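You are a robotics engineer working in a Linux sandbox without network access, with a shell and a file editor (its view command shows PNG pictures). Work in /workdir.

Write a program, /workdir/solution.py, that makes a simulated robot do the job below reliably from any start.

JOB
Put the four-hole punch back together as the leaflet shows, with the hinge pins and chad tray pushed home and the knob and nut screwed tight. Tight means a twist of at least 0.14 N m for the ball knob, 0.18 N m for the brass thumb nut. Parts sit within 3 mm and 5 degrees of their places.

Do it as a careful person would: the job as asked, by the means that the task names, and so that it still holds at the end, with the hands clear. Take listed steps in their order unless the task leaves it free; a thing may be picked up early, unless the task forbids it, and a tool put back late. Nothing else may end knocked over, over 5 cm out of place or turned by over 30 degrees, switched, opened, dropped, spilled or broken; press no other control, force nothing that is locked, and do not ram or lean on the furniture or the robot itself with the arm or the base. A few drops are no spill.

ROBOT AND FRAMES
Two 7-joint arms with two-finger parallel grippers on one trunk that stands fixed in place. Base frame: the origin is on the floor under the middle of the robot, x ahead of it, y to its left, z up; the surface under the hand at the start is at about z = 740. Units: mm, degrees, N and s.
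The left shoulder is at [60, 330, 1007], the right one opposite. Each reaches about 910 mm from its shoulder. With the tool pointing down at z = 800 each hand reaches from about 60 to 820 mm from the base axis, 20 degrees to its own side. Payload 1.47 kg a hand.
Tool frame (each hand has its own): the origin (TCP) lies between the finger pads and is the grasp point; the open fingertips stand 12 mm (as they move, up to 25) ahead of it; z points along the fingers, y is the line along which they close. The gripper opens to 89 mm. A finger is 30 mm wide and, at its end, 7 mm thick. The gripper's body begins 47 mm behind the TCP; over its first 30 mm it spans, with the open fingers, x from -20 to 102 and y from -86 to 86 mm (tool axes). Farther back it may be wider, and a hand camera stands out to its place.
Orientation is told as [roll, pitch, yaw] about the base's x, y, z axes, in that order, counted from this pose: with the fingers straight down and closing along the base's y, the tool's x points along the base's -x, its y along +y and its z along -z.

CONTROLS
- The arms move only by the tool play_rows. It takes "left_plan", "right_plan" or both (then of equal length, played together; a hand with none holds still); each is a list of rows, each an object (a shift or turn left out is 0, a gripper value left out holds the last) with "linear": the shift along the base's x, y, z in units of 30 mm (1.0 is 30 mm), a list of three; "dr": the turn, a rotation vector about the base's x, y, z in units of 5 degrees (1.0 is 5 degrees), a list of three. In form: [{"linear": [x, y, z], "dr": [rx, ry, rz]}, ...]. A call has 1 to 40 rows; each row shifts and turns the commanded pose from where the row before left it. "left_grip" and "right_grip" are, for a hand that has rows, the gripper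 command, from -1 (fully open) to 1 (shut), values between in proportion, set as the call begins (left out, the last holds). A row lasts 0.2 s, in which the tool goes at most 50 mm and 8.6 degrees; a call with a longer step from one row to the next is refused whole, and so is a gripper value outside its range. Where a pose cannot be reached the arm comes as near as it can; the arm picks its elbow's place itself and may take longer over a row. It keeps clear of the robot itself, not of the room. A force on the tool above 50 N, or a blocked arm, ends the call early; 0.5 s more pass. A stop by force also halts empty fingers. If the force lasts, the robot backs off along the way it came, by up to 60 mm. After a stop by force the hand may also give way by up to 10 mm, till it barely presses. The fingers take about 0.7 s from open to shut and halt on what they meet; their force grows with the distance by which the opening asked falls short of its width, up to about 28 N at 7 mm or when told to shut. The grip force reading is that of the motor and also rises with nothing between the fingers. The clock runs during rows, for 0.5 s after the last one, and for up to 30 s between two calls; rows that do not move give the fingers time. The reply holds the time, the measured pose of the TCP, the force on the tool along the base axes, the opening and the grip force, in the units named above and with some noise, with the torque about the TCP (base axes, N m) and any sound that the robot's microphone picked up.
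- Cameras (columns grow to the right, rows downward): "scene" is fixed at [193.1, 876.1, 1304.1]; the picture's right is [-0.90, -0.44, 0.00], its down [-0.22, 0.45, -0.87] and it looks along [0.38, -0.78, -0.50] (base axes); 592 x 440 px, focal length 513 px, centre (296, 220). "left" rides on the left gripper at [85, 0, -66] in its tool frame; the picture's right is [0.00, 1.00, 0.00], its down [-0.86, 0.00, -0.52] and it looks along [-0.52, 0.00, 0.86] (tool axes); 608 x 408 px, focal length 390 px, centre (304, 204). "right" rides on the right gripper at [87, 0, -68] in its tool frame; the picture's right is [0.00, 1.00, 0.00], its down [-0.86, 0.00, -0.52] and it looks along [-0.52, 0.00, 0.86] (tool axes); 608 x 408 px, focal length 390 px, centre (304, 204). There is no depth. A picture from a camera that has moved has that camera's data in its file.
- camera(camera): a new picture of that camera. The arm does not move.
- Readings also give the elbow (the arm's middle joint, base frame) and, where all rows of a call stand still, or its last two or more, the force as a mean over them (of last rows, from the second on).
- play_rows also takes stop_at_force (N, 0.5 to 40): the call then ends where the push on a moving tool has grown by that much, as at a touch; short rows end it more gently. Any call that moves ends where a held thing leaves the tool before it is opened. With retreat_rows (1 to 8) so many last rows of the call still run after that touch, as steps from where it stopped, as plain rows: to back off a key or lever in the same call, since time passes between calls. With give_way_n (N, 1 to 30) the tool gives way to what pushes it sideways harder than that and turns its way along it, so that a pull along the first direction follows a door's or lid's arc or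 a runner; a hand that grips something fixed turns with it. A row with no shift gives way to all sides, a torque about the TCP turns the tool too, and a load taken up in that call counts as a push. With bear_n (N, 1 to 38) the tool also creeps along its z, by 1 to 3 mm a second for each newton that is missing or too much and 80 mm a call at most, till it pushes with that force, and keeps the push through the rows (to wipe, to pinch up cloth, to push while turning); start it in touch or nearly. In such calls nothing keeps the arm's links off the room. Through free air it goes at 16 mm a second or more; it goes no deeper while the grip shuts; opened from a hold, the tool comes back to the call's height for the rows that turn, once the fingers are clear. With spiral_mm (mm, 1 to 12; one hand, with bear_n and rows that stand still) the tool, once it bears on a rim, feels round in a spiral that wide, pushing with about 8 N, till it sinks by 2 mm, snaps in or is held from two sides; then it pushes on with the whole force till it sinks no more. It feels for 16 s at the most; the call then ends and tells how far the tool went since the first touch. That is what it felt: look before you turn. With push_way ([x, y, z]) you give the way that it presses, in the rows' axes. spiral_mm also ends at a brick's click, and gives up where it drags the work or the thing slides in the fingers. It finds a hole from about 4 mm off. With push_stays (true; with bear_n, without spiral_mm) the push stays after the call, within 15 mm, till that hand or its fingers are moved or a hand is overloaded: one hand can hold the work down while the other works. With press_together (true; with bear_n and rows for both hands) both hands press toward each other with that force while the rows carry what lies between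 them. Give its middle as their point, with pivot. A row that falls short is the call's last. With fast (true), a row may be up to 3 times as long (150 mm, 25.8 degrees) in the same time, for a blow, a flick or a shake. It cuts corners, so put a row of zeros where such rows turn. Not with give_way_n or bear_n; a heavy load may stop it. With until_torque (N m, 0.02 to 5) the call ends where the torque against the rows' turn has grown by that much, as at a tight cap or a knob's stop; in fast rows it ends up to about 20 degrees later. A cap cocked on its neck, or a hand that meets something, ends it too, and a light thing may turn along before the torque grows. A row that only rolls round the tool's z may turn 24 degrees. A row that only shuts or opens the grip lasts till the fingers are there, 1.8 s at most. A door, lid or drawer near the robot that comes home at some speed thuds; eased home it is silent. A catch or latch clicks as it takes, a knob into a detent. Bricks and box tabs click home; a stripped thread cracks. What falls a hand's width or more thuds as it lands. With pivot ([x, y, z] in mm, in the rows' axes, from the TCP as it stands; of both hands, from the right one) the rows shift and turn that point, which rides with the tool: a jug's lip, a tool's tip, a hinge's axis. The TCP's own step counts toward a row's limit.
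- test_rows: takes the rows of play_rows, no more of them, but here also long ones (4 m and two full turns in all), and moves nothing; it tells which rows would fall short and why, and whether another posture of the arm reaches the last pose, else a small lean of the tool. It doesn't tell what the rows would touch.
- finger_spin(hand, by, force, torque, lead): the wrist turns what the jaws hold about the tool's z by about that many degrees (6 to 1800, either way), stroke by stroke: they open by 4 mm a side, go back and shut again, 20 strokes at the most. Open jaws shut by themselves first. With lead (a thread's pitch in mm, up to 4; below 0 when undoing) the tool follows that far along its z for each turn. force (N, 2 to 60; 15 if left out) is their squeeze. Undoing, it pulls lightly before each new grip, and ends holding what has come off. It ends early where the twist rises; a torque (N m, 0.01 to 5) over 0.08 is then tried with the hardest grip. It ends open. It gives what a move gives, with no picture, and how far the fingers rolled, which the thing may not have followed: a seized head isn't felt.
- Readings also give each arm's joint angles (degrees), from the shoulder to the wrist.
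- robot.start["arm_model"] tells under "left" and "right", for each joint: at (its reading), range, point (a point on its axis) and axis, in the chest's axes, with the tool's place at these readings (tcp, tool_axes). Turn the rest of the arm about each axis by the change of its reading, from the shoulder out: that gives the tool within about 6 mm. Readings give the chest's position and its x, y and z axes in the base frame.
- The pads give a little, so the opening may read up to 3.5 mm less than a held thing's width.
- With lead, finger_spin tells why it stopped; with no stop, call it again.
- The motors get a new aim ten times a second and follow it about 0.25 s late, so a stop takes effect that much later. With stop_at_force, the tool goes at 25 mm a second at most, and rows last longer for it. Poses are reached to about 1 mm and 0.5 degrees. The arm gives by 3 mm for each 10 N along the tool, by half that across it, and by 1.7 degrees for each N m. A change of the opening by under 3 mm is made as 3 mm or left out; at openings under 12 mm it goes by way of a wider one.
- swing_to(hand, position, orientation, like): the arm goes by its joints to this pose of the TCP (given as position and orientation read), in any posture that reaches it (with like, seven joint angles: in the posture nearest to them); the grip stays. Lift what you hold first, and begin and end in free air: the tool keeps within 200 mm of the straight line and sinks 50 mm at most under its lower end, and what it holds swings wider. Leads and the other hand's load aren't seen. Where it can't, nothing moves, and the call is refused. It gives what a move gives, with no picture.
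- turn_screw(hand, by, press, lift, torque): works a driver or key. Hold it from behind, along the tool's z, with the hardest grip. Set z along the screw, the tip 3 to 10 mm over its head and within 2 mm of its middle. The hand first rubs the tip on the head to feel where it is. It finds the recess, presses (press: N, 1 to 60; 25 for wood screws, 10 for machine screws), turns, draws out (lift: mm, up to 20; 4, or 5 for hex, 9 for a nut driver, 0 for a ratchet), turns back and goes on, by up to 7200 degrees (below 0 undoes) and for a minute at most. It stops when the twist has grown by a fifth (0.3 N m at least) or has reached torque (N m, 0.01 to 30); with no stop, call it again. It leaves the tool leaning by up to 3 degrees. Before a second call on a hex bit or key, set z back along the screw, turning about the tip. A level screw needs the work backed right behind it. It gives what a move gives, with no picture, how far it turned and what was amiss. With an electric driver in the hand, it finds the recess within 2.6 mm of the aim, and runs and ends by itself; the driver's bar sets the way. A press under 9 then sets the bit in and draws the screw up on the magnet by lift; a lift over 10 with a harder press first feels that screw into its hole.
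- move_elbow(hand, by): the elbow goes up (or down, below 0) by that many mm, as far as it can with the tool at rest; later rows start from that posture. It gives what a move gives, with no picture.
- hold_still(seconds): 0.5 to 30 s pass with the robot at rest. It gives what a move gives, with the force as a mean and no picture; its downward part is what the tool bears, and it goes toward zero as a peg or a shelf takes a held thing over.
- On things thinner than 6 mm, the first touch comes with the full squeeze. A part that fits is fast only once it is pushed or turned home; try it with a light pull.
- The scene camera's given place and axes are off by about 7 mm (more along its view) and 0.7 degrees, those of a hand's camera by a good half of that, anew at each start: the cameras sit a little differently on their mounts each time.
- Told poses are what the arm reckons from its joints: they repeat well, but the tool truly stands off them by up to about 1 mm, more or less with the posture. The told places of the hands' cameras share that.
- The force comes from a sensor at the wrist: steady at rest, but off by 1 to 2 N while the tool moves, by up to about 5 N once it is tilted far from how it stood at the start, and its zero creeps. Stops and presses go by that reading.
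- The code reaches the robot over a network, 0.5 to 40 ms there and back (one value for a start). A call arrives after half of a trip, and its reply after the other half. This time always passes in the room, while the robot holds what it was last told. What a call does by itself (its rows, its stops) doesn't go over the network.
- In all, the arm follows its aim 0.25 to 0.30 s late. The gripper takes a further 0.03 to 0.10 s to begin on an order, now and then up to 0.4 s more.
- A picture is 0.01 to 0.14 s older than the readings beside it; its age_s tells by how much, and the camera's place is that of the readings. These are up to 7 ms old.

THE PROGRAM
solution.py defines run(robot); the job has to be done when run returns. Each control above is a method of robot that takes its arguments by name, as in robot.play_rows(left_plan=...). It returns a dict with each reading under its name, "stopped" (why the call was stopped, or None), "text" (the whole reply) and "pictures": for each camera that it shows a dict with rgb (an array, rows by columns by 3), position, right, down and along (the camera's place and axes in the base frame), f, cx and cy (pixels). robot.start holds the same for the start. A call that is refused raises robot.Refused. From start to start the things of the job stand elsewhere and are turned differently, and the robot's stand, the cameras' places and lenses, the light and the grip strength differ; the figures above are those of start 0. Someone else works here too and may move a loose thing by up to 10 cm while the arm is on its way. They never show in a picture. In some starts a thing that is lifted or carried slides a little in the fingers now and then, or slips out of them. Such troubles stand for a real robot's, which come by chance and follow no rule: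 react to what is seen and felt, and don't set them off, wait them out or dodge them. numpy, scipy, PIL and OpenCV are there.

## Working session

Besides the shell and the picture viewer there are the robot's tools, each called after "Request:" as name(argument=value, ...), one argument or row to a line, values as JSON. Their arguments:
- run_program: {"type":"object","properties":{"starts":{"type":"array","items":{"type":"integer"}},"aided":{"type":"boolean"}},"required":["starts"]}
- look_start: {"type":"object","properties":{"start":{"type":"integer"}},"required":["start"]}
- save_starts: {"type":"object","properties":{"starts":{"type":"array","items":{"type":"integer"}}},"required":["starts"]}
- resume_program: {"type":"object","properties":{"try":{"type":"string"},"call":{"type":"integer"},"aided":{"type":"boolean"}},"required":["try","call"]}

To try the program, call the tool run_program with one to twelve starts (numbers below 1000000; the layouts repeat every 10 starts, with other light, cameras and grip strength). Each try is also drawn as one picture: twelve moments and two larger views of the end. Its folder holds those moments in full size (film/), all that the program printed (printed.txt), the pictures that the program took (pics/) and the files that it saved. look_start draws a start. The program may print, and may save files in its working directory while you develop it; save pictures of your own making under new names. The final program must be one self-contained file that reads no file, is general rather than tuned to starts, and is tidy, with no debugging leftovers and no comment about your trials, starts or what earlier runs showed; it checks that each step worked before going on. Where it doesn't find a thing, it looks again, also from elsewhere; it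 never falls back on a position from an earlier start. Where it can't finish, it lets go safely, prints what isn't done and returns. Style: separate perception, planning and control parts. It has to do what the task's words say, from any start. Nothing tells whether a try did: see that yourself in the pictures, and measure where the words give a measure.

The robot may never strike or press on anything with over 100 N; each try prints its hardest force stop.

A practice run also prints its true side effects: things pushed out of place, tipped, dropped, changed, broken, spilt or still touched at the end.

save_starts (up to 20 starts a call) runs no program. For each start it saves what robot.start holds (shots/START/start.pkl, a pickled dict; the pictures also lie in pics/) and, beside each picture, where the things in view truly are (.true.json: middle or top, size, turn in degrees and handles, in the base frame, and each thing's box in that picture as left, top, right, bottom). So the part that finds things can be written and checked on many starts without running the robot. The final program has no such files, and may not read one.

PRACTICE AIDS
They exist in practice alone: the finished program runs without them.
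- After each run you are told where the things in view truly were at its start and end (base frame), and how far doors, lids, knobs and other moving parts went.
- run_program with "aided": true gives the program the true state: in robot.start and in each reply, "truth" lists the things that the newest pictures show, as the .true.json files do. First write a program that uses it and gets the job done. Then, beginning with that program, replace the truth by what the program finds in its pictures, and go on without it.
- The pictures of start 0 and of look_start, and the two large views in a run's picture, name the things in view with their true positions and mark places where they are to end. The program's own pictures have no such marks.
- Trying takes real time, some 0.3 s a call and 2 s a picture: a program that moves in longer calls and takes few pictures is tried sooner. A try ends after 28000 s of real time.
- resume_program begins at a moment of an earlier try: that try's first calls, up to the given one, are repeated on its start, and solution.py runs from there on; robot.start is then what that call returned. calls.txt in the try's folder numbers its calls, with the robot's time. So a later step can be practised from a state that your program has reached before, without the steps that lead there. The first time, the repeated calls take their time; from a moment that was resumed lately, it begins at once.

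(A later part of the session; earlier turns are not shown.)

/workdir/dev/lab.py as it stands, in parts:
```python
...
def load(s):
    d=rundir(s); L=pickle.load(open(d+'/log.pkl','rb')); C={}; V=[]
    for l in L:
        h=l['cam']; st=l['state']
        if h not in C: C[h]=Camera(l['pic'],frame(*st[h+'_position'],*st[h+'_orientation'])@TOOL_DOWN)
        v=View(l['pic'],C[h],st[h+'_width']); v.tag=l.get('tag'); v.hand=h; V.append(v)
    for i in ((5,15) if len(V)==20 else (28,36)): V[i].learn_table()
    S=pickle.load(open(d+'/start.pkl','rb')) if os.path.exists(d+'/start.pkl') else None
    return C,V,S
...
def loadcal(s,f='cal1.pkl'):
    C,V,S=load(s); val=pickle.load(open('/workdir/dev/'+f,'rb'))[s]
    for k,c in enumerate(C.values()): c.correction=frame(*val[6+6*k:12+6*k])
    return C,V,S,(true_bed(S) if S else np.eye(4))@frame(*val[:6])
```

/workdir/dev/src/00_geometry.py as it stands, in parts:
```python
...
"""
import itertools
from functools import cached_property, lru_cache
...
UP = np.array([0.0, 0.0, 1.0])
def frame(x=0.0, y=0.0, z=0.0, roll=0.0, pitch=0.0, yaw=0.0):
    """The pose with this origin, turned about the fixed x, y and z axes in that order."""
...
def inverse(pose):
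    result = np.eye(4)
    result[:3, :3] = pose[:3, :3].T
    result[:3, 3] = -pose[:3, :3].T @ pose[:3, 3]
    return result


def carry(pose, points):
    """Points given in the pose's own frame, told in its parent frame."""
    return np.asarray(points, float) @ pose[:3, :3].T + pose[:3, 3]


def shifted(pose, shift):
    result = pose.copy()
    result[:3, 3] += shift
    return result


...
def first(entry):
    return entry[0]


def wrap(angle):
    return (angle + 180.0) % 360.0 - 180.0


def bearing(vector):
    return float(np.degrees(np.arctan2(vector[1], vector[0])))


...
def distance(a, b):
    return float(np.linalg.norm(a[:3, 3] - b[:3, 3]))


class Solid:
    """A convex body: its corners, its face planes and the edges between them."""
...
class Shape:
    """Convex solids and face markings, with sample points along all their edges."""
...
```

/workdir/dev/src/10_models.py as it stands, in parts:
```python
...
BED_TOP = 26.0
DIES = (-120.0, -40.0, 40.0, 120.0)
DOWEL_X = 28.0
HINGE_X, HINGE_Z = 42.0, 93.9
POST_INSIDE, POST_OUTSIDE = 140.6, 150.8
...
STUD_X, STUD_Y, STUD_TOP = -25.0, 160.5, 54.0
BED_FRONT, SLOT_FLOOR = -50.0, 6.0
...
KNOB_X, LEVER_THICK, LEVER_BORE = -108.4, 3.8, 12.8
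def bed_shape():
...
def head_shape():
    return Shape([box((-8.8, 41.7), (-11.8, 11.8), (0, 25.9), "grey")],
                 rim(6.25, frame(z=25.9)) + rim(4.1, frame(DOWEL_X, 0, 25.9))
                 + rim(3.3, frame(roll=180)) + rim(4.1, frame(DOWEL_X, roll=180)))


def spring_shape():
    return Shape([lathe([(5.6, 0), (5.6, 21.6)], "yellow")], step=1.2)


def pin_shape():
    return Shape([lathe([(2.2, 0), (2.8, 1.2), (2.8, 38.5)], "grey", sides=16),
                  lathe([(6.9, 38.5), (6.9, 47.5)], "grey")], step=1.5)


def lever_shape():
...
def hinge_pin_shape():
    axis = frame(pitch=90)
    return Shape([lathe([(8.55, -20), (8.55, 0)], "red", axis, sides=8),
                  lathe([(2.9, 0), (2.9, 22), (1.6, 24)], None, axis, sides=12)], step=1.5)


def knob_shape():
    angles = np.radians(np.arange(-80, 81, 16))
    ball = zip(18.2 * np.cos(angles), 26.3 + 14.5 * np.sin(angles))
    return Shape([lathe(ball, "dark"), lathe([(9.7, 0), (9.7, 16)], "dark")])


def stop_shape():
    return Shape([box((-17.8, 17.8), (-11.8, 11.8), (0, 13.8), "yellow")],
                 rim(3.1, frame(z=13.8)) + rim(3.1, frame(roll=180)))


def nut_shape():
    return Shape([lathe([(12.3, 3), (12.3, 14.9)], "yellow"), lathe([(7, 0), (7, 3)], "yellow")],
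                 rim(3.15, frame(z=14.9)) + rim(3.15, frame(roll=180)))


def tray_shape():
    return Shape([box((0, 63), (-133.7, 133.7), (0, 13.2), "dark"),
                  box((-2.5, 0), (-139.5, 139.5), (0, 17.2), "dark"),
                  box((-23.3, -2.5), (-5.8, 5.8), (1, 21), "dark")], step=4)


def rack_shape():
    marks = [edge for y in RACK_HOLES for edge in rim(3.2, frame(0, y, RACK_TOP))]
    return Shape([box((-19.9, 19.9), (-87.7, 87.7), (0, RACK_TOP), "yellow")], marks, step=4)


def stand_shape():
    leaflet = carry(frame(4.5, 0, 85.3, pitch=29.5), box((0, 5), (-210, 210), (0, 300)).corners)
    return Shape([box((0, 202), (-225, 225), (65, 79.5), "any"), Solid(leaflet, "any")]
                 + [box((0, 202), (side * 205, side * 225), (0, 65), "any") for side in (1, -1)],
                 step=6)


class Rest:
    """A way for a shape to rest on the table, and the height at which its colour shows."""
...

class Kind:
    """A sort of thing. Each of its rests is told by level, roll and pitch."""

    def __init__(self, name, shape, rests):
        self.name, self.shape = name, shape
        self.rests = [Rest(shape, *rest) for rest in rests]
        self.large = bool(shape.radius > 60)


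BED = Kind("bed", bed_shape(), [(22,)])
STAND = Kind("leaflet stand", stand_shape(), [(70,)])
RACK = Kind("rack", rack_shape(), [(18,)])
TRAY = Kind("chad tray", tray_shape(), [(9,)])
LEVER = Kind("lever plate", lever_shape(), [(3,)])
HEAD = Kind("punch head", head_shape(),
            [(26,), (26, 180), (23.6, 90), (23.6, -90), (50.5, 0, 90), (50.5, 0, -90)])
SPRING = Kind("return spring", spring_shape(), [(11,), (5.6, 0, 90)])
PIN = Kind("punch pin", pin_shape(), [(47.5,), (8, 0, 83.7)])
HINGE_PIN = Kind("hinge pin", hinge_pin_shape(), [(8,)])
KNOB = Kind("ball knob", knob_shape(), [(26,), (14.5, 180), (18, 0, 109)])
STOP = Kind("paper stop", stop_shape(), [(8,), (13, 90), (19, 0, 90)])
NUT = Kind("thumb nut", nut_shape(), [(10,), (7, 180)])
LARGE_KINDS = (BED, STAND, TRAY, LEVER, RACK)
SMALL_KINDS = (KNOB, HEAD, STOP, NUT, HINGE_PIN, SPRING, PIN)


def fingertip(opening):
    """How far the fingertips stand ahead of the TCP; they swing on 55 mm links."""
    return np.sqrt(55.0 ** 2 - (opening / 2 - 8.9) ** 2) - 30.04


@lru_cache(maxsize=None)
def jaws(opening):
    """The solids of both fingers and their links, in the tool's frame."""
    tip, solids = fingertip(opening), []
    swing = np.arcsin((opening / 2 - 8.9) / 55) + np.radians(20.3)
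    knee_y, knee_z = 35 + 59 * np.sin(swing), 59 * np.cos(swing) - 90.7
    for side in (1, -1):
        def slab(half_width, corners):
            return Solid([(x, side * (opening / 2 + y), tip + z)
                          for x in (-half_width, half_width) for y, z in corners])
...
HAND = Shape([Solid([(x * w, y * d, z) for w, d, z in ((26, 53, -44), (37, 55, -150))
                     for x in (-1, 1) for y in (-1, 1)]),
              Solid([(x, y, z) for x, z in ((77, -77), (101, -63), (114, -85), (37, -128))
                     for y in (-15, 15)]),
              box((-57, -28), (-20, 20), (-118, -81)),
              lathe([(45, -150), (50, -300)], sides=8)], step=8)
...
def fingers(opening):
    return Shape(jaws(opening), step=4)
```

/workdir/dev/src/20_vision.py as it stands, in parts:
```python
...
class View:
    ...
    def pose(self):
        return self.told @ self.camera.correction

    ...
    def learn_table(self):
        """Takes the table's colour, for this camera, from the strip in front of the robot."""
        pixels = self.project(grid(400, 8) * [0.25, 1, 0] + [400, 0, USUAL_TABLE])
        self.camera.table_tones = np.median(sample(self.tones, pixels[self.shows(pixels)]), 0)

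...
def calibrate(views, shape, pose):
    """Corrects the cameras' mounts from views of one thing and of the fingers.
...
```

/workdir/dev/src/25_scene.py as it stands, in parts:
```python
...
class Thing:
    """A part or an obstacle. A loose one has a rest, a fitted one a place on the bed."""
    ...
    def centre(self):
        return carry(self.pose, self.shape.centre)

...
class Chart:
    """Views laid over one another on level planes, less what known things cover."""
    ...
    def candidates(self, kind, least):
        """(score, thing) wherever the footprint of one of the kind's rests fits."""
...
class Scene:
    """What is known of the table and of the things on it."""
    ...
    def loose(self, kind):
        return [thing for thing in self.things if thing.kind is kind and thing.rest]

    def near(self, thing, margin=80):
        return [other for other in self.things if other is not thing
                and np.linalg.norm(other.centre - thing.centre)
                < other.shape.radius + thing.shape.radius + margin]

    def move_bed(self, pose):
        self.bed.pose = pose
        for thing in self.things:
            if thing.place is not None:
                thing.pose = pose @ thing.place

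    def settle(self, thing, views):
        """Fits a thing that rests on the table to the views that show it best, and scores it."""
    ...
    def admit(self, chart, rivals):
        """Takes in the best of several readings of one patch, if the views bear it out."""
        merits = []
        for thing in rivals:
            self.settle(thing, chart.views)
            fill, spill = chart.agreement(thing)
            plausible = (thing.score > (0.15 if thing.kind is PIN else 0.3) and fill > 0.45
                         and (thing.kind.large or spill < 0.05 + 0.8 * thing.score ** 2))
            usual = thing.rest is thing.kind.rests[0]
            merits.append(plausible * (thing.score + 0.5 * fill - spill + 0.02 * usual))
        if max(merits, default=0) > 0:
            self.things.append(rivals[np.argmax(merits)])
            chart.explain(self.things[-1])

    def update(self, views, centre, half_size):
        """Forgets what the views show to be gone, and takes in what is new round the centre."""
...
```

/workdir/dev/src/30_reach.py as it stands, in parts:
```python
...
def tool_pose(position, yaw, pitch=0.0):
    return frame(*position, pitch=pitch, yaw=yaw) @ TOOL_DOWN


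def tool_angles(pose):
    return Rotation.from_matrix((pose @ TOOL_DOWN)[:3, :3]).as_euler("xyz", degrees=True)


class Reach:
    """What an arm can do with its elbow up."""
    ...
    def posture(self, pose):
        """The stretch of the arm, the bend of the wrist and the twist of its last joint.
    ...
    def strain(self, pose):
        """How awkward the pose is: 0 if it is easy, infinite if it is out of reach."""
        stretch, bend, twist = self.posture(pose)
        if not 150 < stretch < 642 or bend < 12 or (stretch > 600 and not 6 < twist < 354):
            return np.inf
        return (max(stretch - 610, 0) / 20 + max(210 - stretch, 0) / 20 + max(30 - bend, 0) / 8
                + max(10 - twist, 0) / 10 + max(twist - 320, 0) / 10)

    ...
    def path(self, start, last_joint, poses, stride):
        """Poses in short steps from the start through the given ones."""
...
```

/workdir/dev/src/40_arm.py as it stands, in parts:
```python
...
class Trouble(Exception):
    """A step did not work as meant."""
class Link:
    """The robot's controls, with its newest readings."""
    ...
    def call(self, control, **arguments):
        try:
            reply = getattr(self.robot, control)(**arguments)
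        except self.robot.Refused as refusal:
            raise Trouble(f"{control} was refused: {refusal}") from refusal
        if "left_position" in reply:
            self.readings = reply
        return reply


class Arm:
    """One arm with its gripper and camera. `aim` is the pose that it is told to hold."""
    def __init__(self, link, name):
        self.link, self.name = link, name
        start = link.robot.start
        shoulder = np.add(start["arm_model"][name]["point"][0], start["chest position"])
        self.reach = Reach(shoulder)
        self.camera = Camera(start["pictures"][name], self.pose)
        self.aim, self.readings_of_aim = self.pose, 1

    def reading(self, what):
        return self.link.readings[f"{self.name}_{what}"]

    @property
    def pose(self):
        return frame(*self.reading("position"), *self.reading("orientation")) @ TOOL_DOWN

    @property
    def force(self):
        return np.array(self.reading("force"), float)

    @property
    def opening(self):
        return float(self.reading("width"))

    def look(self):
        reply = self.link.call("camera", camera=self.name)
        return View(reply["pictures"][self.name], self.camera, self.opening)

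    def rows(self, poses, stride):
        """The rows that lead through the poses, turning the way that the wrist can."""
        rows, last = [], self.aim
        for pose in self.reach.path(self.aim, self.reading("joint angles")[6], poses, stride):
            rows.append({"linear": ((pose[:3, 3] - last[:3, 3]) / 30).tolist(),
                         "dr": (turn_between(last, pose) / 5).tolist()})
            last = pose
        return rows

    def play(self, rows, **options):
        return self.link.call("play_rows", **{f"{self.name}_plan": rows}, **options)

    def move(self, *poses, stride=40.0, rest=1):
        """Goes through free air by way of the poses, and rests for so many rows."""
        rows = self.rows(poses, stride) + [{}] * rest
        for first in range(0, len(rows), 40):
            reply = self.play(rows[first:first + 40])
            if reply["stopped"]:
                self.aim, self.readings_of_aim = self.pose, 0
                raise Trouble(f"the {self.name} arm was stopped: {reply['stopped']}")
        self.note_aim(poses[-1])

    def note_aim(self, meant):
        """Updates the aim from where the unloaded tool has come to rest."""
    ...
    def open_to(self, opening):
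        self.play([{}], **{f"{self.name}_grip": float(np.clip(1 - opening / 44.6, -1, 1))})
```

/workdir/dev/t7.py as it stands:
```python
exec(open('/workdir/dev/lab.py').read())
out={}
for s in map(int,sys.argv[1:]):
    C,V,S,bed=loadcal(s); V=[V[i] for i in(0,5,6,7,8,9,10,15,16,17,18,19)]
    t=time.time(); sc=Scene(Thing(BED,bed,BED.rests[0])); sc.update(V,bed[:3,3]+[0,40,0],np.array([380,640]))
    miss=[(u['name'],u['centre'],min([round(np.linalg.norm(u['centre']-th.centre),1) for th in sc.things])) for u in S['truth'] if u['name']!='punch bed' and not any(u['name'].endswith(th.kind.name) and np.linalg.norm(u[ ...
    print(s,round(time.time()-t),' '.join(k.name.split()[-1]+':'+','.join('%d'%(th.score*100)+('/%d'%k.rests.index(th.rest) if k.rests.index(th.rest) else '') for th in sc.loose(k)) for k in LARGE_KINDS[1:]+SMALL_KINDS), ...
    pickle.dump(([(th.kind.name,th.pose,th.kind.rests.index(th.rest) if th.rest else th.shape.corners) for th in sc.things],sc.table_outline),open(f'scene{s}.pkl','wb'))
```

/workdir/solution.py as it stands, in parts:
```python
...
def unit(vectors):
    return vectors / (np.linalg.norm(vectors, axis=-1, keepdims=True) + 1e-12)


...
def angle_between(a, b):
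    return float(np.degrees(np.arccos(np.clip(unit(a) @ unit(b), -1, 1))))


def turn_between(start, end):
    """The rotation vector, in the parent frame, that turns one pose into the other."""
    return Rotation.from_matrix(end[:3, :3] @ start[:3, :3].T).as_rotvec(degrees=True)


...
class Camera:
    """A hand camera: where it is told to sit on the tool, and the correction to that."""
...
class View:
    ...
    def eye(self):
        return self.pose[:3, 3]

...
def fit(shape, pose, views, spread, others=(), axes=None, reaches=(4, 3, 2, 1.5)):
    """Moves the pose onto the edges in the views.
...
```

```bash
cd /workdir/dev; python - <<'EOF'
import re
p='src/25_scene.py'; s=open(p).read()
s=s.replace("spill < 0.05 + 0.8 * thing.score ** 2","spill < 0.06 + thing.score ** 3")
open(p,'w').write(s)
p='src/10_models.py'; s=open(p).read()
a=s.index('class Kind:'); b=s.index('def fingertip(')
s=s[:a]+'''class Kind:
    """A sort of thing.

    rests   each as (level, roll, pitch); the usual one comes first
    grips   each as (a frame whose y is the closing line, width, depth between the pads)
    twins   the turns about its z axis that leave it the same
    """

    def __init__(self, name, shape, rests, grips=(), twins=(0,)):
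        self.name, self.shape, self.grips = name, shape, grips
        self.rests = [Rest(shape, *rest) for rest in rests]
        self.twins = [frame(yaw=yaw) for yaw in twins]
        self.round = twins is ROUND
        self.large = bool(shape.radius > 60)


ROUND = range(0, 360, 15)
BED = Kind("bed", bed_shape(), [(22,)])
STAND = Kind("leaflet stand", stand_shape(), [(70,)])
RACK = Kind("rack", rack_shape(), [(18,)])
TRAY = Kind("chad tray", tray_shape(), [(9,)],
            [(frame(-16, 0, 13), 11.6, 7), (frame(30.2, 0, 8, yaw=90), 65.5, 5)])
LEVER = Kind("lever plate", lever_shape(), [(3,)], [(frame(-32.5, 0, 13, yaw=90), 10, 7)])
HEAD = Kind("punch head", head_shape(),
            [(26,), (26, 180), (23.6, 90), (23.6, -90), (50.5, 0, 90), (50.5, 0, -90)],
            [(frame(10, 0, 16), 23.6, 9), (frame(16.4, 0, 13, yaw=90), 50.5, 8),
             (frame(16.4, 0, 13, roll=90), 25.9, 8)])
SPRING = Kind("return spring", spring_shape(), [(11,), (5.6, 0, 90)],
              [(frame(z=16), 11.2, 6)], ROUND)
PIN = Kind("punch pin", pin_shape(), [(47.5,), (8, 0, 83.7)], [(frame(z=43), 13.8, 7)], ROUND)
HINGE_PIN = Kind("hinge pin", hinge_pin_shape(), [(8,)], [(frame(-13), 15.8, 5.5)])
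KNOB = Kind("ball knob", knob_shape(), [(26,), (14.5, 180), (18, 0, 109)],
            [(frame(z=26.3), 36.3, 10)], ROUND)
STOP = Kind("paper stop", stop_shape(), [(8,), (13, 90), (19, 0, 90)],
            [(frame(z=9, yaw=90), 35.6, 5), (frame(z=10), 23.6, 5)], (0, 180))
NUT = Kind("thumb nut", nut_shape(), [(10,), (7, 180)], [(frame(z=9.5), 24.6, 6)], ROUND)
LARGE_KINDS = (BED, STAND, TRAY, LEVER, RACK)
SMALL_KINDS = (KNOB, HEAD, STOP, NUT, HINGE_PIN, SPRING, PIN)


class Seat:
    """A part's place on the bed, the way that it goes in, and how far it goes that way."""

    def __init__(self, name, kind, place, depth, way=(0, 0, -1)):
        self.name, self.kind, self.place, self.depth = name, kind, place, depth
        self.way = np.array(way, float)


def leaflet():
    """The seats, in the order in which the leaflet fills them."""
    spring_foot = BED_TOP + 25.9 - COUNTERBORE
    lever_foot = HINGE_Z - LEVER_BORE
    seats = [Seat(f"{kind.name} {number}", kind, frame(0, y, z), depth)
             for kind, z, depth in ((HEAD, BED_TOP, 17), (SPRING, spring_foot, COUNTERBORE),
                                    (PIN, spring_foot + 21.6 - 38.5, 38.5))
             for number, y in enumerate(DIES, 1)]
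    seats.append(Seat(LEVER.name, LEVER, frame(HINGE_X, 0, lever_foot), 24))
    seats += [Seat(f"{name} hinge pin", HINGE_PIN,
                   frame(HINGE_X, side * POST_OUTSIDE, HINGE_Z, yaw=-90 * side), 24, (0, -side, 0))
              for name, side in (("left", 1), ("right", -1))]
    return seats + [Seat(KNOB.name, KNOB, frame(HINGE_X + KNOB_X, 0, lever_foot + LEVER_THICK), 16),
                    Seat(STOP.name, STOP, frame(STUD_X, STUD_Y, BED_TOP), STUD_TOP - BED_TOP),
                    Seat(NUT.name, NUT, frame(STUD_X, STUD_Y, BED_TOP + 13.8), 14.5),
                    Seat(TRAY.name, TRAY, frame(BED_FRONT, 0, SLOT_FLOOR), 63, (1, 0, 0))]


'''+s[b:]
s=s.replace("DOWEL_X = 28.0","DOWEL_X, COUNTERBORE = 28.0, 3.0")
open(p,'w').write(s)
EOF
cat > src/35_plan.py <<'EOF'
# ======================================================================================
# Planning: grasps, viewpoints and routes
# ======================================================================================

Grasp = namedtuple("Grasp", "cost held width")
Transfer = namedtuple("Transfer", "cost arm grasp pick opening put")
Goal = namedtuple("Goal", "pose back sight")

RELEASE_PLAY = 7.0


@lru_cache(maxsize=None)
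def grasps(kind):
    """The ways to hold a part, the plainest first. `held` is its pose in the tool's frame."""
    result = []
    for rank, (grip, width, depth) in enumerate(kind.grips):
        for flip, lean, aside, share in itertools.product(
                (0,) if kind.round else (0, 180), range(-180, 180, 10),
                (0, -6, 6, -11, 11), (1, 0.55)):
            held = (frame(aside, 0, fingertip(width) - share * depth)
                    @ inverse(grip @ tool_pose((0, 0, 0), flip, lean)))
            cost = rank + min(abs(lean), 90) / 12 + abs(aside) / 8 + 3 * (1 - share)
            result.append(Grasp(cost, held, width))
    return sorted(result, key=first)


def gap_between(shape, pose, other_shape, other_pose, limit):
    """The distance between two shapes, or the limit if that is less."""
    relative = inverse(other_pose) @ pose
    apart = np.linalg.norm(carry(relative, shape.centre) - other_shape.centre)
    if apart < shape.radius + other_shape.radius + limit:
        limit = other_shape.gap(carry(relative, shape.points), limit)
        limit = shape.gap(carry(inverse(relative), other_shape.points), limit)
    return limit


class Planner:
    """Chooses poses that are in reach and clear of the scene."""

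    def __init__(self, scene, arms):
        self.scene, self.arms = scene, arms

    def clearance(self, arm, tool, opening, limit, skip=None):
        """How far the hand and its load stay from everything else, up to the limit."""
        own = [(fingers(round(opening)), tool), (HAND, tool)]
        if arm.load:
            own.append((arm.load.shape, tool @ arm.held))
        obstacles = [(thing.shape, thing.pose) for thing in self.scene.things if thing is not skip]
        obstacles += [(HAND, other.pose) for other in self.arms if other is not arm]
        for body, obstacle in itertools.product(own, obstacles):
            limit = gap_between(*body, *obstacle, limit)
            if limit <= 0:
                break
        return limit

    def headroom(self, tool, opening):
        """The height of the fingertips over the table, or of the hand less a safe margin."""
        return min(carry(tool, fingers(round(opening)).corners)[:, 2].min(),
                   carry(tool, HAND.corners)[:, 2].min() - 8) - self.scene.table

    def stances(self, arm, kind, grasp, goal):
        """The (cost, tool pose) options, within reach, for holding a part at the goal."""
        options = []
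        for twin in kind.twins:
            tool = goal.pose @ twin @ inverse(grasp.held)
            if abs(tool[2, 1]) < 0.03 and tool[2, 2] < -0.42 and self.headroom(tool, grasp.width) > 1:
                cost = max(arm.reach.strain(tool), arm.reach.strain(shifted(tool, goal.back)))
                if goal.sight is not None:
                    cost += (wrap(bearing(-tool[:3, 0]) - bearing(goal.sight)) / 70) ** 2
                options.append((cost + arm.reach.posture(tool)[2] / 200, tool))
        return sorted((option for option in options if option[0] < np.inf), key=first)

    def clearest(self, arm, options, goal, openings, thing, budget):
        """The cheapest option, once nearness to other things is counted in, or None."""
        best = None
        for (cost, tool), (rank, opening) in itertools.product(options, enumerate(openings)):
            cost += 0.5 * rank
            gap = 9.0
            for shift in (0, goal.back / 2, goal.back, goal.back + 30 * UP):
                if gap > 1.2 and cost + (9 - gap) ** 2 / 16 < budget:
                    gap = self.clearance(arm, shifted(tool, shift), opening, gap, thing)
            if gap > 1.2 and cost + (9 - gap) ** 2 / 16 < budget:
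                budget = cost + (9 - gap) ** 2 / 16
                best = budget, tool, opening
        return best

    def transfer(self, thing, goal, source=None, budget=30.0):
        """The best way for one hand to take the thing to the goal, or None."""
        best = None
        origin = Goal(thing.pose if source is None else source, 55 * UP, None)
        for grasp, arm in itertools.product(grasps(thing.kind), self.arms):
            left = budget - grasp.cost - 0.3 * arm.parked
            picks = left > 0 and self.stances(arm, thing.kind, grasp, origin)
            puts = picks and self.stances(arm, thing.kind, grasp, goal)
            if not puts or gap_between(thing.shape, grasp.held,
                                       fingers(round(grasp.width + 6)), np.eye(4), 2) < 1.2:
                continue
            put = self.clearest(arm, puts, goal, [grasp.width + RELEASE_PLAY], thing,
                                left - picks[0][0])
            pick = put and self.clearest(arm, picks, origin, [grasp.width + 16, grasp.width + 8],
                                         thing, left - put[0])
            if pick:
                budget += put[0] + pick[0] - left - 0.1
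                best = Transfer(budget, arm, grasp, pick[1], pick[2], put[1])
        return best

    def goal_of(self, seat):
        bed = self.scene.bed.pose
        way = bed[:3, :3] @ seat.way
        return Goal(bed @ seat.place, -way * (seat.depth + 8), bed[:3, 0] if seat.way[2] else way)

    def vantage(self, point, span, pitch=15.0, yaw=None, arms=None):
        """The arm and the tool pose from which a camera best sees the point from so far away."""
        options = []
        for arm, turn, tilt in itertools.product(arms or self.arms, range(-180, 180, 15),
                                                 range(-30, 31, 5)):
            tool = tool_pose((0, 0, 0), turn, tilt)
            tool[:3, 3] = point - carry(tool @ arm.camera.mount, (0, 0, span))
            cost = arm.reach.strain(tool) + abs(tilt - pitch) / 10 + 0.7 * arm.parked
            cost += arm.reach.posture(tool)[2] / 90 if yaw is None else abs(wrap(turn - yaw)) / 30
            options.append((cost, arm, tool))
        for cost, arm, tool in sorted(options, key=first):
            if cost < np.inf and self.clearance(arm, tool, 89, 25) >= 25:
                return arm, tool
        return None, None

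    def route(self, arm, goal):
        """Poses that lead the hand up, across and down to the goal, or None."""
        start = arm.aim
        inward = (arm.reach.shoulder + [330, 0, 0] - (start[:3, 3] + goal[:3, 3]) / 2) * [1, 0, 0]
        for margin, detour, rise in itertools.product((14, 5), (0, 0.5, 1), range(0, 200, 30)):
            height = max(start[2, 3], goal[2, 3]) + rise
            above = [shifted(pose, (height - pose[2, 3]) * UP) for pose in (start, goal)]
            poses = [above[0], *(shifted(pose, detour * inward) for pose in above if detour),
                     above[1]]
            steps = arm.reach.path(above[0], arm.last_joint, poses, 15)
            if all(arm.reach.posture(step)[0] < 650
                   and self.clearance(arm, step, arm.opening, margin) >= margin for step in steps):
                return poses + [goal]
        return None


EOF
sed -i 's/^import itertools/import itertools\nfrom collections import namedtuple/' src/00_geometry.py
cat >> lab.py <<'EOF'
class FakeArm:
    def __init__(s,n,cam):
        k=1 if n=='left' else -1; s.name=n; s.reach=Reach(np.array([60,330*k,1007.])); s.load=None; s.parked=True; s.aim=s.pose=tool_pose([330,k*480,1050],k*60); s.camera=cam; s.opening=89; s.last_joint=-140
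def loadscene(s):
    C,V,S,bed=loadcal(s); T,o=pickle.load(open(f'/workdir/dev/scene{s}.pkl','rb')); K={k.name:k for k in LARGE_KINDS+SMALL_KINDS}
    th=[Thing(K[n],p,K[n].rests[r]) if n in K else Thing(Kind(n,Shape([Solid(r)],step=8),[]),p) for n,p,r in T]
    sc=Scene(th[0]); sc.things=th; sc.table_outline=o; sc.fences=[t for t in th if not t.rest]
    return sc,Planner(sc,[FakeArm(n,C[n]) for n in('left','right')])
EOF
cat > t9.py <<'EOF'
exec(open('/workdir/dev/lab.py').read())
for s in map(int,sys.argv[1:]):
    sc,P=loadscene(s); o=[]
    for seat in leaflet():
        g=P.goal_of(seat); th=min(sc.loose(seat.kind),key=lambda t:distance(t.pose,g.pose)+(t.score<.2)*999); t=time.time(); tr=P.transfer(th,g)
        o.append(seat.kind.name.split()[-1][:3]+(' NONE' if not tr else ' %s%.0f/p%.0f,%.0f'%(tr.arm.name[0],tr.cost,tool_angles(tr.put)[1],tool_angles(tr.put)[2]))+(' (%.0fs)'%(time.time()-t) if time.time()-t>2 else ''))
        th.pose=g.pose; th.rest=None
    print(s,'|'.join(o))
EOF
export OMP_NUM_THREADS=1; (python t7.py 61 67 >/dev/null; python t9.py 60 61 67 2>&1 | tail -8) & python t9.py 62 64 66 68 2>&1 | tail -8; wait
```

```text
62 hea r9/p-10,7|hea r1/p0,7|hea r3/p0,7|hea r7/p-20,7|spr l1/p0,-8|spr l1/p0,-8|spr l1/p0,7|spr l1/p0,7|pin l6/p-20,22 (7s)|pin l1/p0,-8|pin l1/p0,7|pin l1/p0,7|pla l4/p0,97|pin l4/p0,-83|pin r4/p0,97|kno l1/p0,-8|sto l14/p60,97 (3s)|nut l3/p0,7|tra r17/p50,-173
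64 hea l4/p-10,-1|hea r3/p0,-1|hea r2/p0,-1|hea r6/p-10,-1|spr l1/p0,-16|spr l1/p0,-16|spr l1/p0,-1|spr l1/p0,-1|pin r1/p0,14|pin l8/p-20,-1 (6s)|pin l1/p0,-1|pin l1/p0,-1|pla l3/p0,89|pin l4/p0,-91|pin r4/p0,89|kno l0/p0,-16|sto l6/p0,-1|nut l5/p-10,-1|tra l19/p50,179
66 hea r4/p-10,4|hea r1/p0,4|hea NONE|hea NONE|spr r1/p0,4|spr l3/p0,-11|spr l1/p0,4|spr l1/p0,4|pin l2/p0,-11|pin l1/p0,-11|pin l1/p0,4|pin l1/p0,4|pla l4/p0,94|pin l6/p0,-86|pin l4/p0,94|kno r0/p0,19|sto l9/p0,4|nut l3/p0,4|tra l19/p60,-176
68 hea r5/p-10,3|hea r2/p0,3|hea r2/p0,3|hea r8/p-10,3|spr l1/p0,-12|spr l1/p0,-12|spr l1/p0,-12|spr l1/p0,3|pin l8/p-30,3|pin l1/p0,-12|pin l1/p0,-12|pin l1/p0,3|pla l3/p0,93|pin l6/p0,-87|pin r4/p0,93|kno l0/p0,-12|sto l12/p60,93 (3s)|nut l11/p10,93 (17s)|tra l19/p50,-177
60 hea r5/p-10,-1|hea r1/p0,-1|hea r1/p0,-1|hea r5/p-10,-1|spr r1/p0,-1|spr l2/p0,-16|spr l1/p0,-16|spr l1/p0,-1|pin l3/p-10,-16|pin l11/p-30,14 (6s)|pin l2/p-10,-16|pin l1/p0,-1|pla l3/p0,89|pin l5/p0,-91|pin r5/p0,89|kno l1/p0,-16|sto l7/p0,-1|nut l3/p0,-1|tra l19/p50,179
61 hea l4/p-10,-1|hea r2/p0,-1|hea r2/p0,-1|hea r4/p-10,-1|spr l2/p0,-16|spr l1/p0,-16|spr l1/p0,-16|spr l1/p0,-1|pin r1/p0,-1|pin l1/p0,-16|pin l1/p0,-16|pin l1/p0,-16|pla r3/p0,-91|pin r4/p0,-91|pin r6/p0,89|kno l0/p0,-16|sto r6/p0,-1|nut r3/p0,-16|tra r19/p50,179
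67 hea r8/p-10,-1|hea NONE|hea r1/p0,-1|hea r5/p-10,-1|spr r7/p0,-16 (7s)|spr l6/p-10,-1 (4s)|spr l1/p0,-16|spr l1/p0,-1|pin r1/p0,-16|pin r1/p0,-1|pin l2/p0,-16|pin l1/p0,-16|pla r3/p0,-91|pin r4/p0,-91|pin r6/p0,89|kno l0/p0,-16|sto l8/p0,-1 (2s)|nut r2/p0,-16|tra NONE
```

```bash
cd /workdir/dev; python - <<'EOF'
p='src/10_models.py'; s=open(p).read()
s=s.replace('(("left", 1), ("right", -1))','(("right", -1), ("left", 1))')
open(p,'w').write(s)
p='src/35_plan.py'; s=open(p).read()
s=s.replace('"pose back sight")','"pose back sight coaxial", defaults=(None, False))').replace("55 * UP, None)","55 * UP)")
s=s.replace('''        return Goal(bed @ seat.place, -way * (seat.depth + 8), bed[:3, 0] if seat.way[2] else way)
''','''        return Goal(bed @ seat.place, -way * (seat.depth + HOVER), bed[:3, 0] if way[2] < -0.5 else way,
                    seat.kind in (KNOB, NUT))
''').replace("RELEASE_PLAY = 7.0","RELEASE_PLAY = 7.0\nHOVER = 8.0")
s=s.replace('''            left = budget - grasp.cost - 0.3 * arm.parked
''','''            if goal.coaxial and (grasp.held[2, 2] > -0.999 or abs(grasp.held[0, 3]) > 0.1):
                continue
            left = budget - grasp.cost - 0.3 * arm.parked
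''')
s=s.replace("min(abs(lean), 90) / 12","min(abs(lean), 60) / 20")
s=s.replace('''                if goal.sight is not None:''','''                cost += (angle_between(tool[:3, 2], -UP) / 30) ** 2
                if goal.sight is not None:''')
open(p,'w').write(s)
p='src/40_arm.py'; s=open(p).read()
s=s.replace('''        self.aim, self.readings_of_aim = self.pose, 1
''','''        self.aim, self.readings_of_aim = self.pose, 1
        self.load = self.held = None
        self.parked = False
''')
s=s.replace('''    def look(self):''','''    @property
    def last_joint(self):
        return self.reading("joint angles")[6]

    def look(self):''').replace('self.aim, self.reading("joint angles")[6], poses','self.aim, self.last_joint, poses')
s=s.rstrip('\n')+'''

    def feel(self, goal, force, stride):
        """Goes toward the goal till something pushes back with that force; tells if it did."""
        rows = self.rows([goal], stride)
        for start in range(0, len(rows), 40):
            if self.play(rows[start:start + 40], stop_at_force=force)["stopped"]:
                self.aim, self.readings_of_aim = self.pose, 0
                return True
        self.note_aim(goal)
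        return False


'''
s=s.replace("for first in range(0, len(rows), 40):\n            reply = self.play(rows[first:first + 40])","for start in range(0, len(rows), 40):\n            reply = self.play(rows[start:start + 40])")
open(p,'w').write(s)
EOF
cat > src/50_job.py <<'EOF'
# ======================================================================================
# Control: the job
# ======================================================================================

class Job:
    def __init__(self, robot):
        self.link = Link(robot)
        self.arms = [Arm(self.link, name) for name in ("right", "left")]
        self.scene = self.planner = None

    # ---- moving about

    def go(self, arm, pose, rest=2):
        for other in self.arms:
            if other is not arm:
                self.park(other)
        self.travel(arm, pose, rest)

    def travel(self, arm, pose, rest):
        poses = self.planner.route(arm, pose) if self.planner else [pose]
        if poses is None:
            raise Trouble(f"the {arm.name} hand has no clear way")
        arm.parked = False
        arm.move(*poses, rest=rest)

    def park(self, arm):
        if not arm.parked:
            side = arm.reach.side
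            self.travel(arm, tool_pose((330, 480 * side, 1050), 60 * side), 0)
            arm.parked = True

    def look_at(self, point, span, **wishes):
        arm, tool = self.planner.vantage(point, span, **wishes)
        if arm is None:
            return []
        self.go(arm, tool)
        return [arm.look()]

    # ---- getting to know the table

    def explore(self):
        views, bed_views = [], []
        for arm in self.arms:
            side = arm.reach.side
            self.go(arm, tool_pose((420, 100 * side, 1040), 0, 15))
            views.append(arm.look())
            views[-1].learn_table()
            if self.scene is None:
                self.find_bed(arm, views[-1:])
            bed = self.scene.bed.pose
            for y, span, yaw, pitch in ((60, 330, 0, 5), (80, 260, 50, 10), (90, 240, 0, -15)):
                bed_views += self.look_at(carry(bed, (0, side * y, 30)), span, pitch=pitch,
                                          yaw=side * yaw, arms=[arm])
            for x, y in ((-170, 110), (0, 200), (100, 290), (90, 450), (-170, 400)):
                views += self.look_at(carry(bed, (x, side * y, 0)), 400, arms=[arm])
        bed = calibrate(bed_views, BED.shape, self.scene.bed.pose)
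        self.scene = Scene(Thing(BED, bed, BED.rests[0]))
        self.planner = Planner(self.scene, self.arms)
        self.scene.update(views + bed_views[::3], bed[:3, 3], np.array([380, 660]))

    def find_bed(self, arm, views):
        chart = Chart(views, USUAL_TABLE, np.array([550, 0]), np.array([350, 700]))
        found = sorted(chart.candidates(BED, 0.3), key=first)
        bed = found[-1][1]
        if bed.pose[0, 0] < 0:
            bed.pose = bed.spot @ frame(yaw=180) @ bed.rest.pose
        self.scene = Scene(bed)
        self.scene.things.append(Thing(STAND, bed.pose @ frame(60)))
        self.planner = Planner(self.scene, self.arms)

    # ---- handling a part

    def fetch(self, seat):
        goal = self.planner.goal_of(seat)
        things = sorted(self.scene.loose(seat.kind), key=lambda thing: thing.centre[1])
        thing = things[0]
        plan = self.planner.transfer(thing, goal)
        if plan is None:
            raise Trouble("no way to carry it")
        self.pick(thing, plan)
        return plan

    def pick(self, thing, plan):
        arm = plan.arm
        offset = inverse(thing.pose) @ plan.pick
        self.go(arm, shifted(plan.pick, (120 if thing.kind.large else 55) * UP))
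        arm.open_to(plan.opening)
        self.scene.settle(thing, [arm.look()])
        if thing.score < 0.25:
            raise Trouble("it is not where it was")
        tool = thing.pose @ offset
        arm.move(shifted(tool, 22 * UP))
        if arm.feel(tool, 5, 4):
            raise Trouble("the fingers met something")
        before = arm.pose
        arm.open_to(0)
        if not -4 < arm.opening - plan.grasp.width < 2:
            raise Trouble("the fingers missed it")
        self.scene.things.remove(thing)
        arm.load = thing
        arm.held = shifted(plan.grasp.held, (inverse(before) @ tool)[:3, 3] * [1, 0, 1])
        arm.move(shifted(arm.aim, 30 * UP), stride=12, rest=0)

    def sight(self, arm):
        view, scene, load = arm.look(), self.scene, arm.load
        load.pose = view.tool @ arm.held
        scene.move_bed(fit(BED.shape, scene.bed.pose, [view], (1, 1, 0.5, 0, 0, 0.5),
                           scene.near(scene.bed) + [load], frame(*load.centre)))
        pads = view.tool @ frame(z=fingertip(arm.opening) - 7)
        load.pose = fit(load.shape, load.pose, [view], (1, 1, 0.05, 0.1, 0.1, 0.1),
                        scene.near(load), pads)
        arm.held = inverse(view.tool) @ load.pose

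    def install(self, seat):
        plan = self.fetch(seat)
        arm, goal = plan.arm, self.planner.goal_of(seat)
        twin = inverse(goal.pose) @ plan.put @ plan.grasp.held
        self.go(arm, shifted(plan.put, goal.back))
        self.sight(arm)
        goal = self.planner.goal_of(seat)
        tool = goal.pose @ twin @ inverse(arm.held)
        arm.move(shifted(tool, unit(goal.back) * (seat.depth + 3)), rest=2)
        self.insert(arm, seat, tool, goal)

    def insert(self, arm, seat, tool, goal):
        way = -unit(goal.back)
        arm.feel(shifted(tool, 3 * way), 4, 1.2)
        short = (tool[:3, 3] - arm.pose[:3, 3]) @ way
        print(seat.name, "short", round(short, 1))
        arm.look()
        arm.open_to(arm.opening + RELEASE_PLAY + 1)
        thing, arm.load = arm.load, None
        thing.pose, thing.place, thing.rest = goal.pose, seat.place, None
        self.scene.things.append(thing)
        arm.move(shifted(arm.aim, 40 * UP), stride=15, rest=2)
        arm.look()


EOF
cat > debug.py <<'EOF'


# ---------------------------------------------------------------- development harness
import pickle, base64, time, traceback
np.set_printoptions(precision=2, suppress=True, linewidth=200)
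N = [0]; VLOG = []; STATES = {}; TRACE = open('trace.txt', 'w')
def T(*a): print(f'[{N[0]}]', *a, file=TRACE, flush=True)
def six(M): return np.r_[M[:3, 3], Rotation.from_matrix(M[:3, :3]).as_euler('xyz', degrees=True)]
KINDS = {k.name: k for k in LARGE_KINDS + SMALL_KINDS}
_call = Link.call
def call(self, control, **a):
    r = _call(self, control, **a); N[0] += 1
    h = a.get('hand') or a.get('camera') or ('left' if 'left_plan' in a else 'right')
    if control == 'camera':
        VLOG.append(dict(n=N[0], cam=h, pic={k: v for k, v in r['pictures'][h].items() if k != 'rgb'}, opening=self.readings[h + '_width'], truth=r.get('truth'), state=snap(JOB[0])))
    else:
        extra = {k: v for k, v in r.items() if not k.startswith(('left_', 'right_', 'chest')) and k not in ('t', 'text', 'pictures', 'truth') and v}
        T(r.get('t'), control[:6], h[0], len(a.get(h + '_plan', [])), {k: v for k, v in a.items() if not k.endswith('plan')} or '', r[h + '_position'], r[h + '_orientation'], 'F', r[h + '_force'], 'M', r[h + '_moment'], 'w', r[h + '_width'], r[h + '_finger_force'], 'j7', r[h + '_joint angles'][6], 'el', r[h + '_elbow'][2], extra or '')
    return r
Link.call = call
def snap(job):
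    th = lambda t: (t.kind.name, t.pose.copy(), t.kind.rests.index(t.rest) if t.rest else None, t.place, t.score, None if t.kind.name in KINDS else t.shape.corners)
    sc = job.scene
    return dict(n=N[0], things=sc and [th(t) for t in sc.things], outline=sc and sc.table_outline, table=sc and sc.table,
                arms=[dict({k: v for k, v in vars(a).items() if k not in ('link', 'reach', 'camera', 'load')}, shoulder=a.reach.shoulder, cam=dict(vars(a.camera)), load=a.load and th(a.load)) for a in job.arms])
def restore(robot, st):
    def th(n, p, r, place, score, corners):
        k = KINDS.get(n) or Kind(n, Shape([Solid(corners)], step=8), [])
        t = Thing(k, p, None if r is None else k.rests[r]); t.place = place; t.score = score; return t
    job = Job.__new__(Job); job.link = robot and Link(robot); job.arms = []
    for d in st['arms']:
        d = dict(d); a = Arm.__new__(Arm); a.link = job.link; a.reach = Reach(d.pop('shoulder')); a.camera = Camera.__new__(Camera); vars(a.camera).update(d.pop('cam'))
        vars(a).update(d); a.load = a.load and th(*a.load); job.arms.append(a)
    things = [th(*t) for t in st['things']]; job.scene = sc = Scene(things[0]); sc.things = things; sc.table_outline = st['outline']; sc.table = st['table']
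    sc.fences = [t for t in things if t.kind.name not in KINDS]; job.planner = Planner(sc, job.arms); N[0] = st['n']
    return job
def wrap_method(cls, name, before=None, after=None):
    f = getattr(cls, name)
    def g(self, *a, **k):
        x = before and before(self, *a, **k); t = time.process_time(); r = f(self, *a, **k)
        if after: after(self, x, r, time.process_time() - t, *a, **k)
        return r
    setattr(cls, name, g)
JOB = [None]
def mark(label): STATES[label] = snap(JOB[0]); T('=====', label)
wrap_method(Job, 'install', lambda j, seat: mark(seat.name))
wrap_method(Planner, 'transfer', None, lambda p, x, r, t, th, *a, **k: T('transfer', th.kind.name, th.centre, '%.1fs' % t, r and (r.arm.name, round(r.cost, 1), tool_angles(r.pick), tool_angles(r.put), r.grasp.held[:3, 3])))
wrap_method(Job, 'sight', lambda j, a, *r, **k: (j.scene.bed.pose, a.held), lambda j, x, r, t, a, *q, **k: T('sight bed', six(inverse(x[0]) @ j.scene.bed.pose), 'held', a.held[:3, 3] - x[1][:3, 3], turn_between(x[1], a.held)))
wrap_method(Scene, 'settle', lambda s, th, v: th.pose, lambda s, x, r, t, th, v: len(v) == 1 and T('settle', th.kind.name, six(inverse(x) @ th.pose), round(th.score, 2)))
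def run(robot):
    try:
        if STATE: JOB[0] = restore(robot, pickle.loads(base64.b64decode(STATE)))
        else: JOB[0] = Job(robot)
        main(JOB[0])
    except Exception: print(traceback.format_exc()[-900:])
    finally:
        pickle.dump(VLOG, open('views.pkl', 'wb')); pickle.dump(STATES, open('states.pkl', 'wb'))
EOF
cat > build.py <<'EOF'
"""build.py final | build.py MAIN.py [RUN LABEL]"""
import sys,glob,pickle,base64
src=''.join(open(f).read() for f in sorted(glob.glob('/workdir/dev/src/*.py')))
if sys.argv[1]!='final':
    st=None
    if len(sys.argv)>2:
        st=pickle.load(open(glob.glob(f'/workdir/runs/{sys.argv[2]}*')[0]+'/states.pkl','rb'))[sys.argv[3]]; print('resume at call',st['n']); st=base64.b64encode(pickle.dumps(st)).decode()
    src+=open('/workdir/dev/debug.py').read()+f'STATE={st!r}\n'+open(sys.argv[1]).read()
open('/workdir/solution.py','w').write(src.rstrip('\n')+'\n'); compile(src,'s','exec')
EOF
cat > m1.py <<'EOF'
def main(job):
    job.explore()
    for seat in leaflet()[:13]: job.install(seat)
    mark('end')
EOF
python build.py m1.py
```

```text
(no output)
```

Request:
run_program(
  starts=[61],
  aided=true,
)

```text
start 61: the program ran to its end; ended at 363 s after 228 calls; force stops 0; side effects: big punch lever is still touched; picture: runs/009_start61/film.png
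truly, at the start (base frame, mm): punch bed middle [542.0, -76.0, 795.0], turned -91.0 degrees; punch head middle [431.0, -129.0, 755.0], turned -34.0 degrees; return spring middle [680.0, 228.0, 753.0], turned -112.0 degrees; punch pin middle [462.0, 428.0, 766.0], turned -75.0 degrees; punch head middle [353.0, -167.0, 755.0], turned 165.0 degrees; return spring middle [514.0, 313.0, 753.0], turned -92.0 degrees; punch pin middle [445.0, 1.0, 766.0], turned -131.0 degrees; punch head middle [473.0, -478.0, 755.0], turned 144.0 degrees; return spring middle [743.0, 349.0, 753.0], turned -5.0 degrees; punch pin middle [372.0, 43.0, 766.0], turned 168.0 degrees; punch head middle [564.0, -353.0, 755.0], turned -83.0 degrees; return spring middle [685.0, 294.0, 753.0], turned -140.0 degrees; punch pin middle [527.0, 167.0, 766.0], turned -122.0 degrees; punch lever plate middle [362.0, 228.0, 754.0], turned -89.0 degrees; hinge pin middle [333.0, -29.0, 750.0], turned -19.0 degrees; hinge pin middle [296.0, -99.0, 750.0], turned 12.0 degrees
truly, at the end (base frame, mm): punch bed middle [542.0, -76.0, 795.0], turned -91.0 degrees; return spring middle [541.0, -185.0, 800.0], turned 15.0 degrees; punch pin middle [429.0, -157.0, 748.0], turned -107.0 degrees; punch head middle [550.0, -195.0, 781.0], turned -94.0 degrees; punch lever plate middle [362.0, 228.0, 754.0], turned -89.0 degrees; hinge pin middle [333.0, -29.0, 750.0], turned -19.0 degrees; hinge pin middle [296.0, -99.0, 750.0], turned 12.0 degrees; paper stop middle [380.0, -54.0, 749.0], turned -166.0 degrees; chad tray middle [300.0, -353.0, 753.0], turned 86.0 degrees; ball knob middle [288.0, -168.0, 762.0], turned -44.0 degrees; brass thumb nut middle [266.0, 32.0, 750.0], turned 133.0 degrees;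 pin block middle [598.0, 250.0, 755.0], turned -95.0 degrees; grey printer plug middle [457.0, 567.0, 748.0], turned 175.0 degrees; grey printer plug middle [501.0, 563.0, 748.0], turned 175.0 degrees; desk speaker middle [631.0, 555.0, 806.0], turned -95.0 degrees; grey printer lead middle [487.0, 666.0, 745.0]
punch head 1 short 14.5
punch head 2 short -0.0
punch head 3 short -0.4
punch head 4 short 15.7
return spring 1 short 4.9
return spring 2 short -1.4
return spring 3 short -0.9
return spring 4 short 3.1
punch pin 1 short 28.1
punch pin 2 short -1.2
punch pin 3 short -0.1
punch pin 4 short -0.8
Traceback (most recent call last):
  File "solution.py", line 1450, in run
    main(JOB[0])
    ~~~~^^^^^^^^
  File "solution.py", line 1457, in main
    for seat in leaflet()[:13]: job.install(seat)
                                ~~~~~~~~~~~^^^^^^
  File "solution.py", line 1436, in g
    x = before and before(self, *a, **k); t = time.process_time(); r = f(self, *a, **k)
                                                                       ~^^^^^^^^^^^^^^^
  File "solution.py", line 1373, in install
    plan = self.fetch(seat)
  File "solution.py", line 1338, in fetch
    self.pick(thing, plan)
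    ~~~~~~~~~^^^^^^^^^^^^^
  File "solution.py", line 1356, in pick
    raise Trouble("the fingers missed it")
<run_path>.Trouble: the fingers missed it
```

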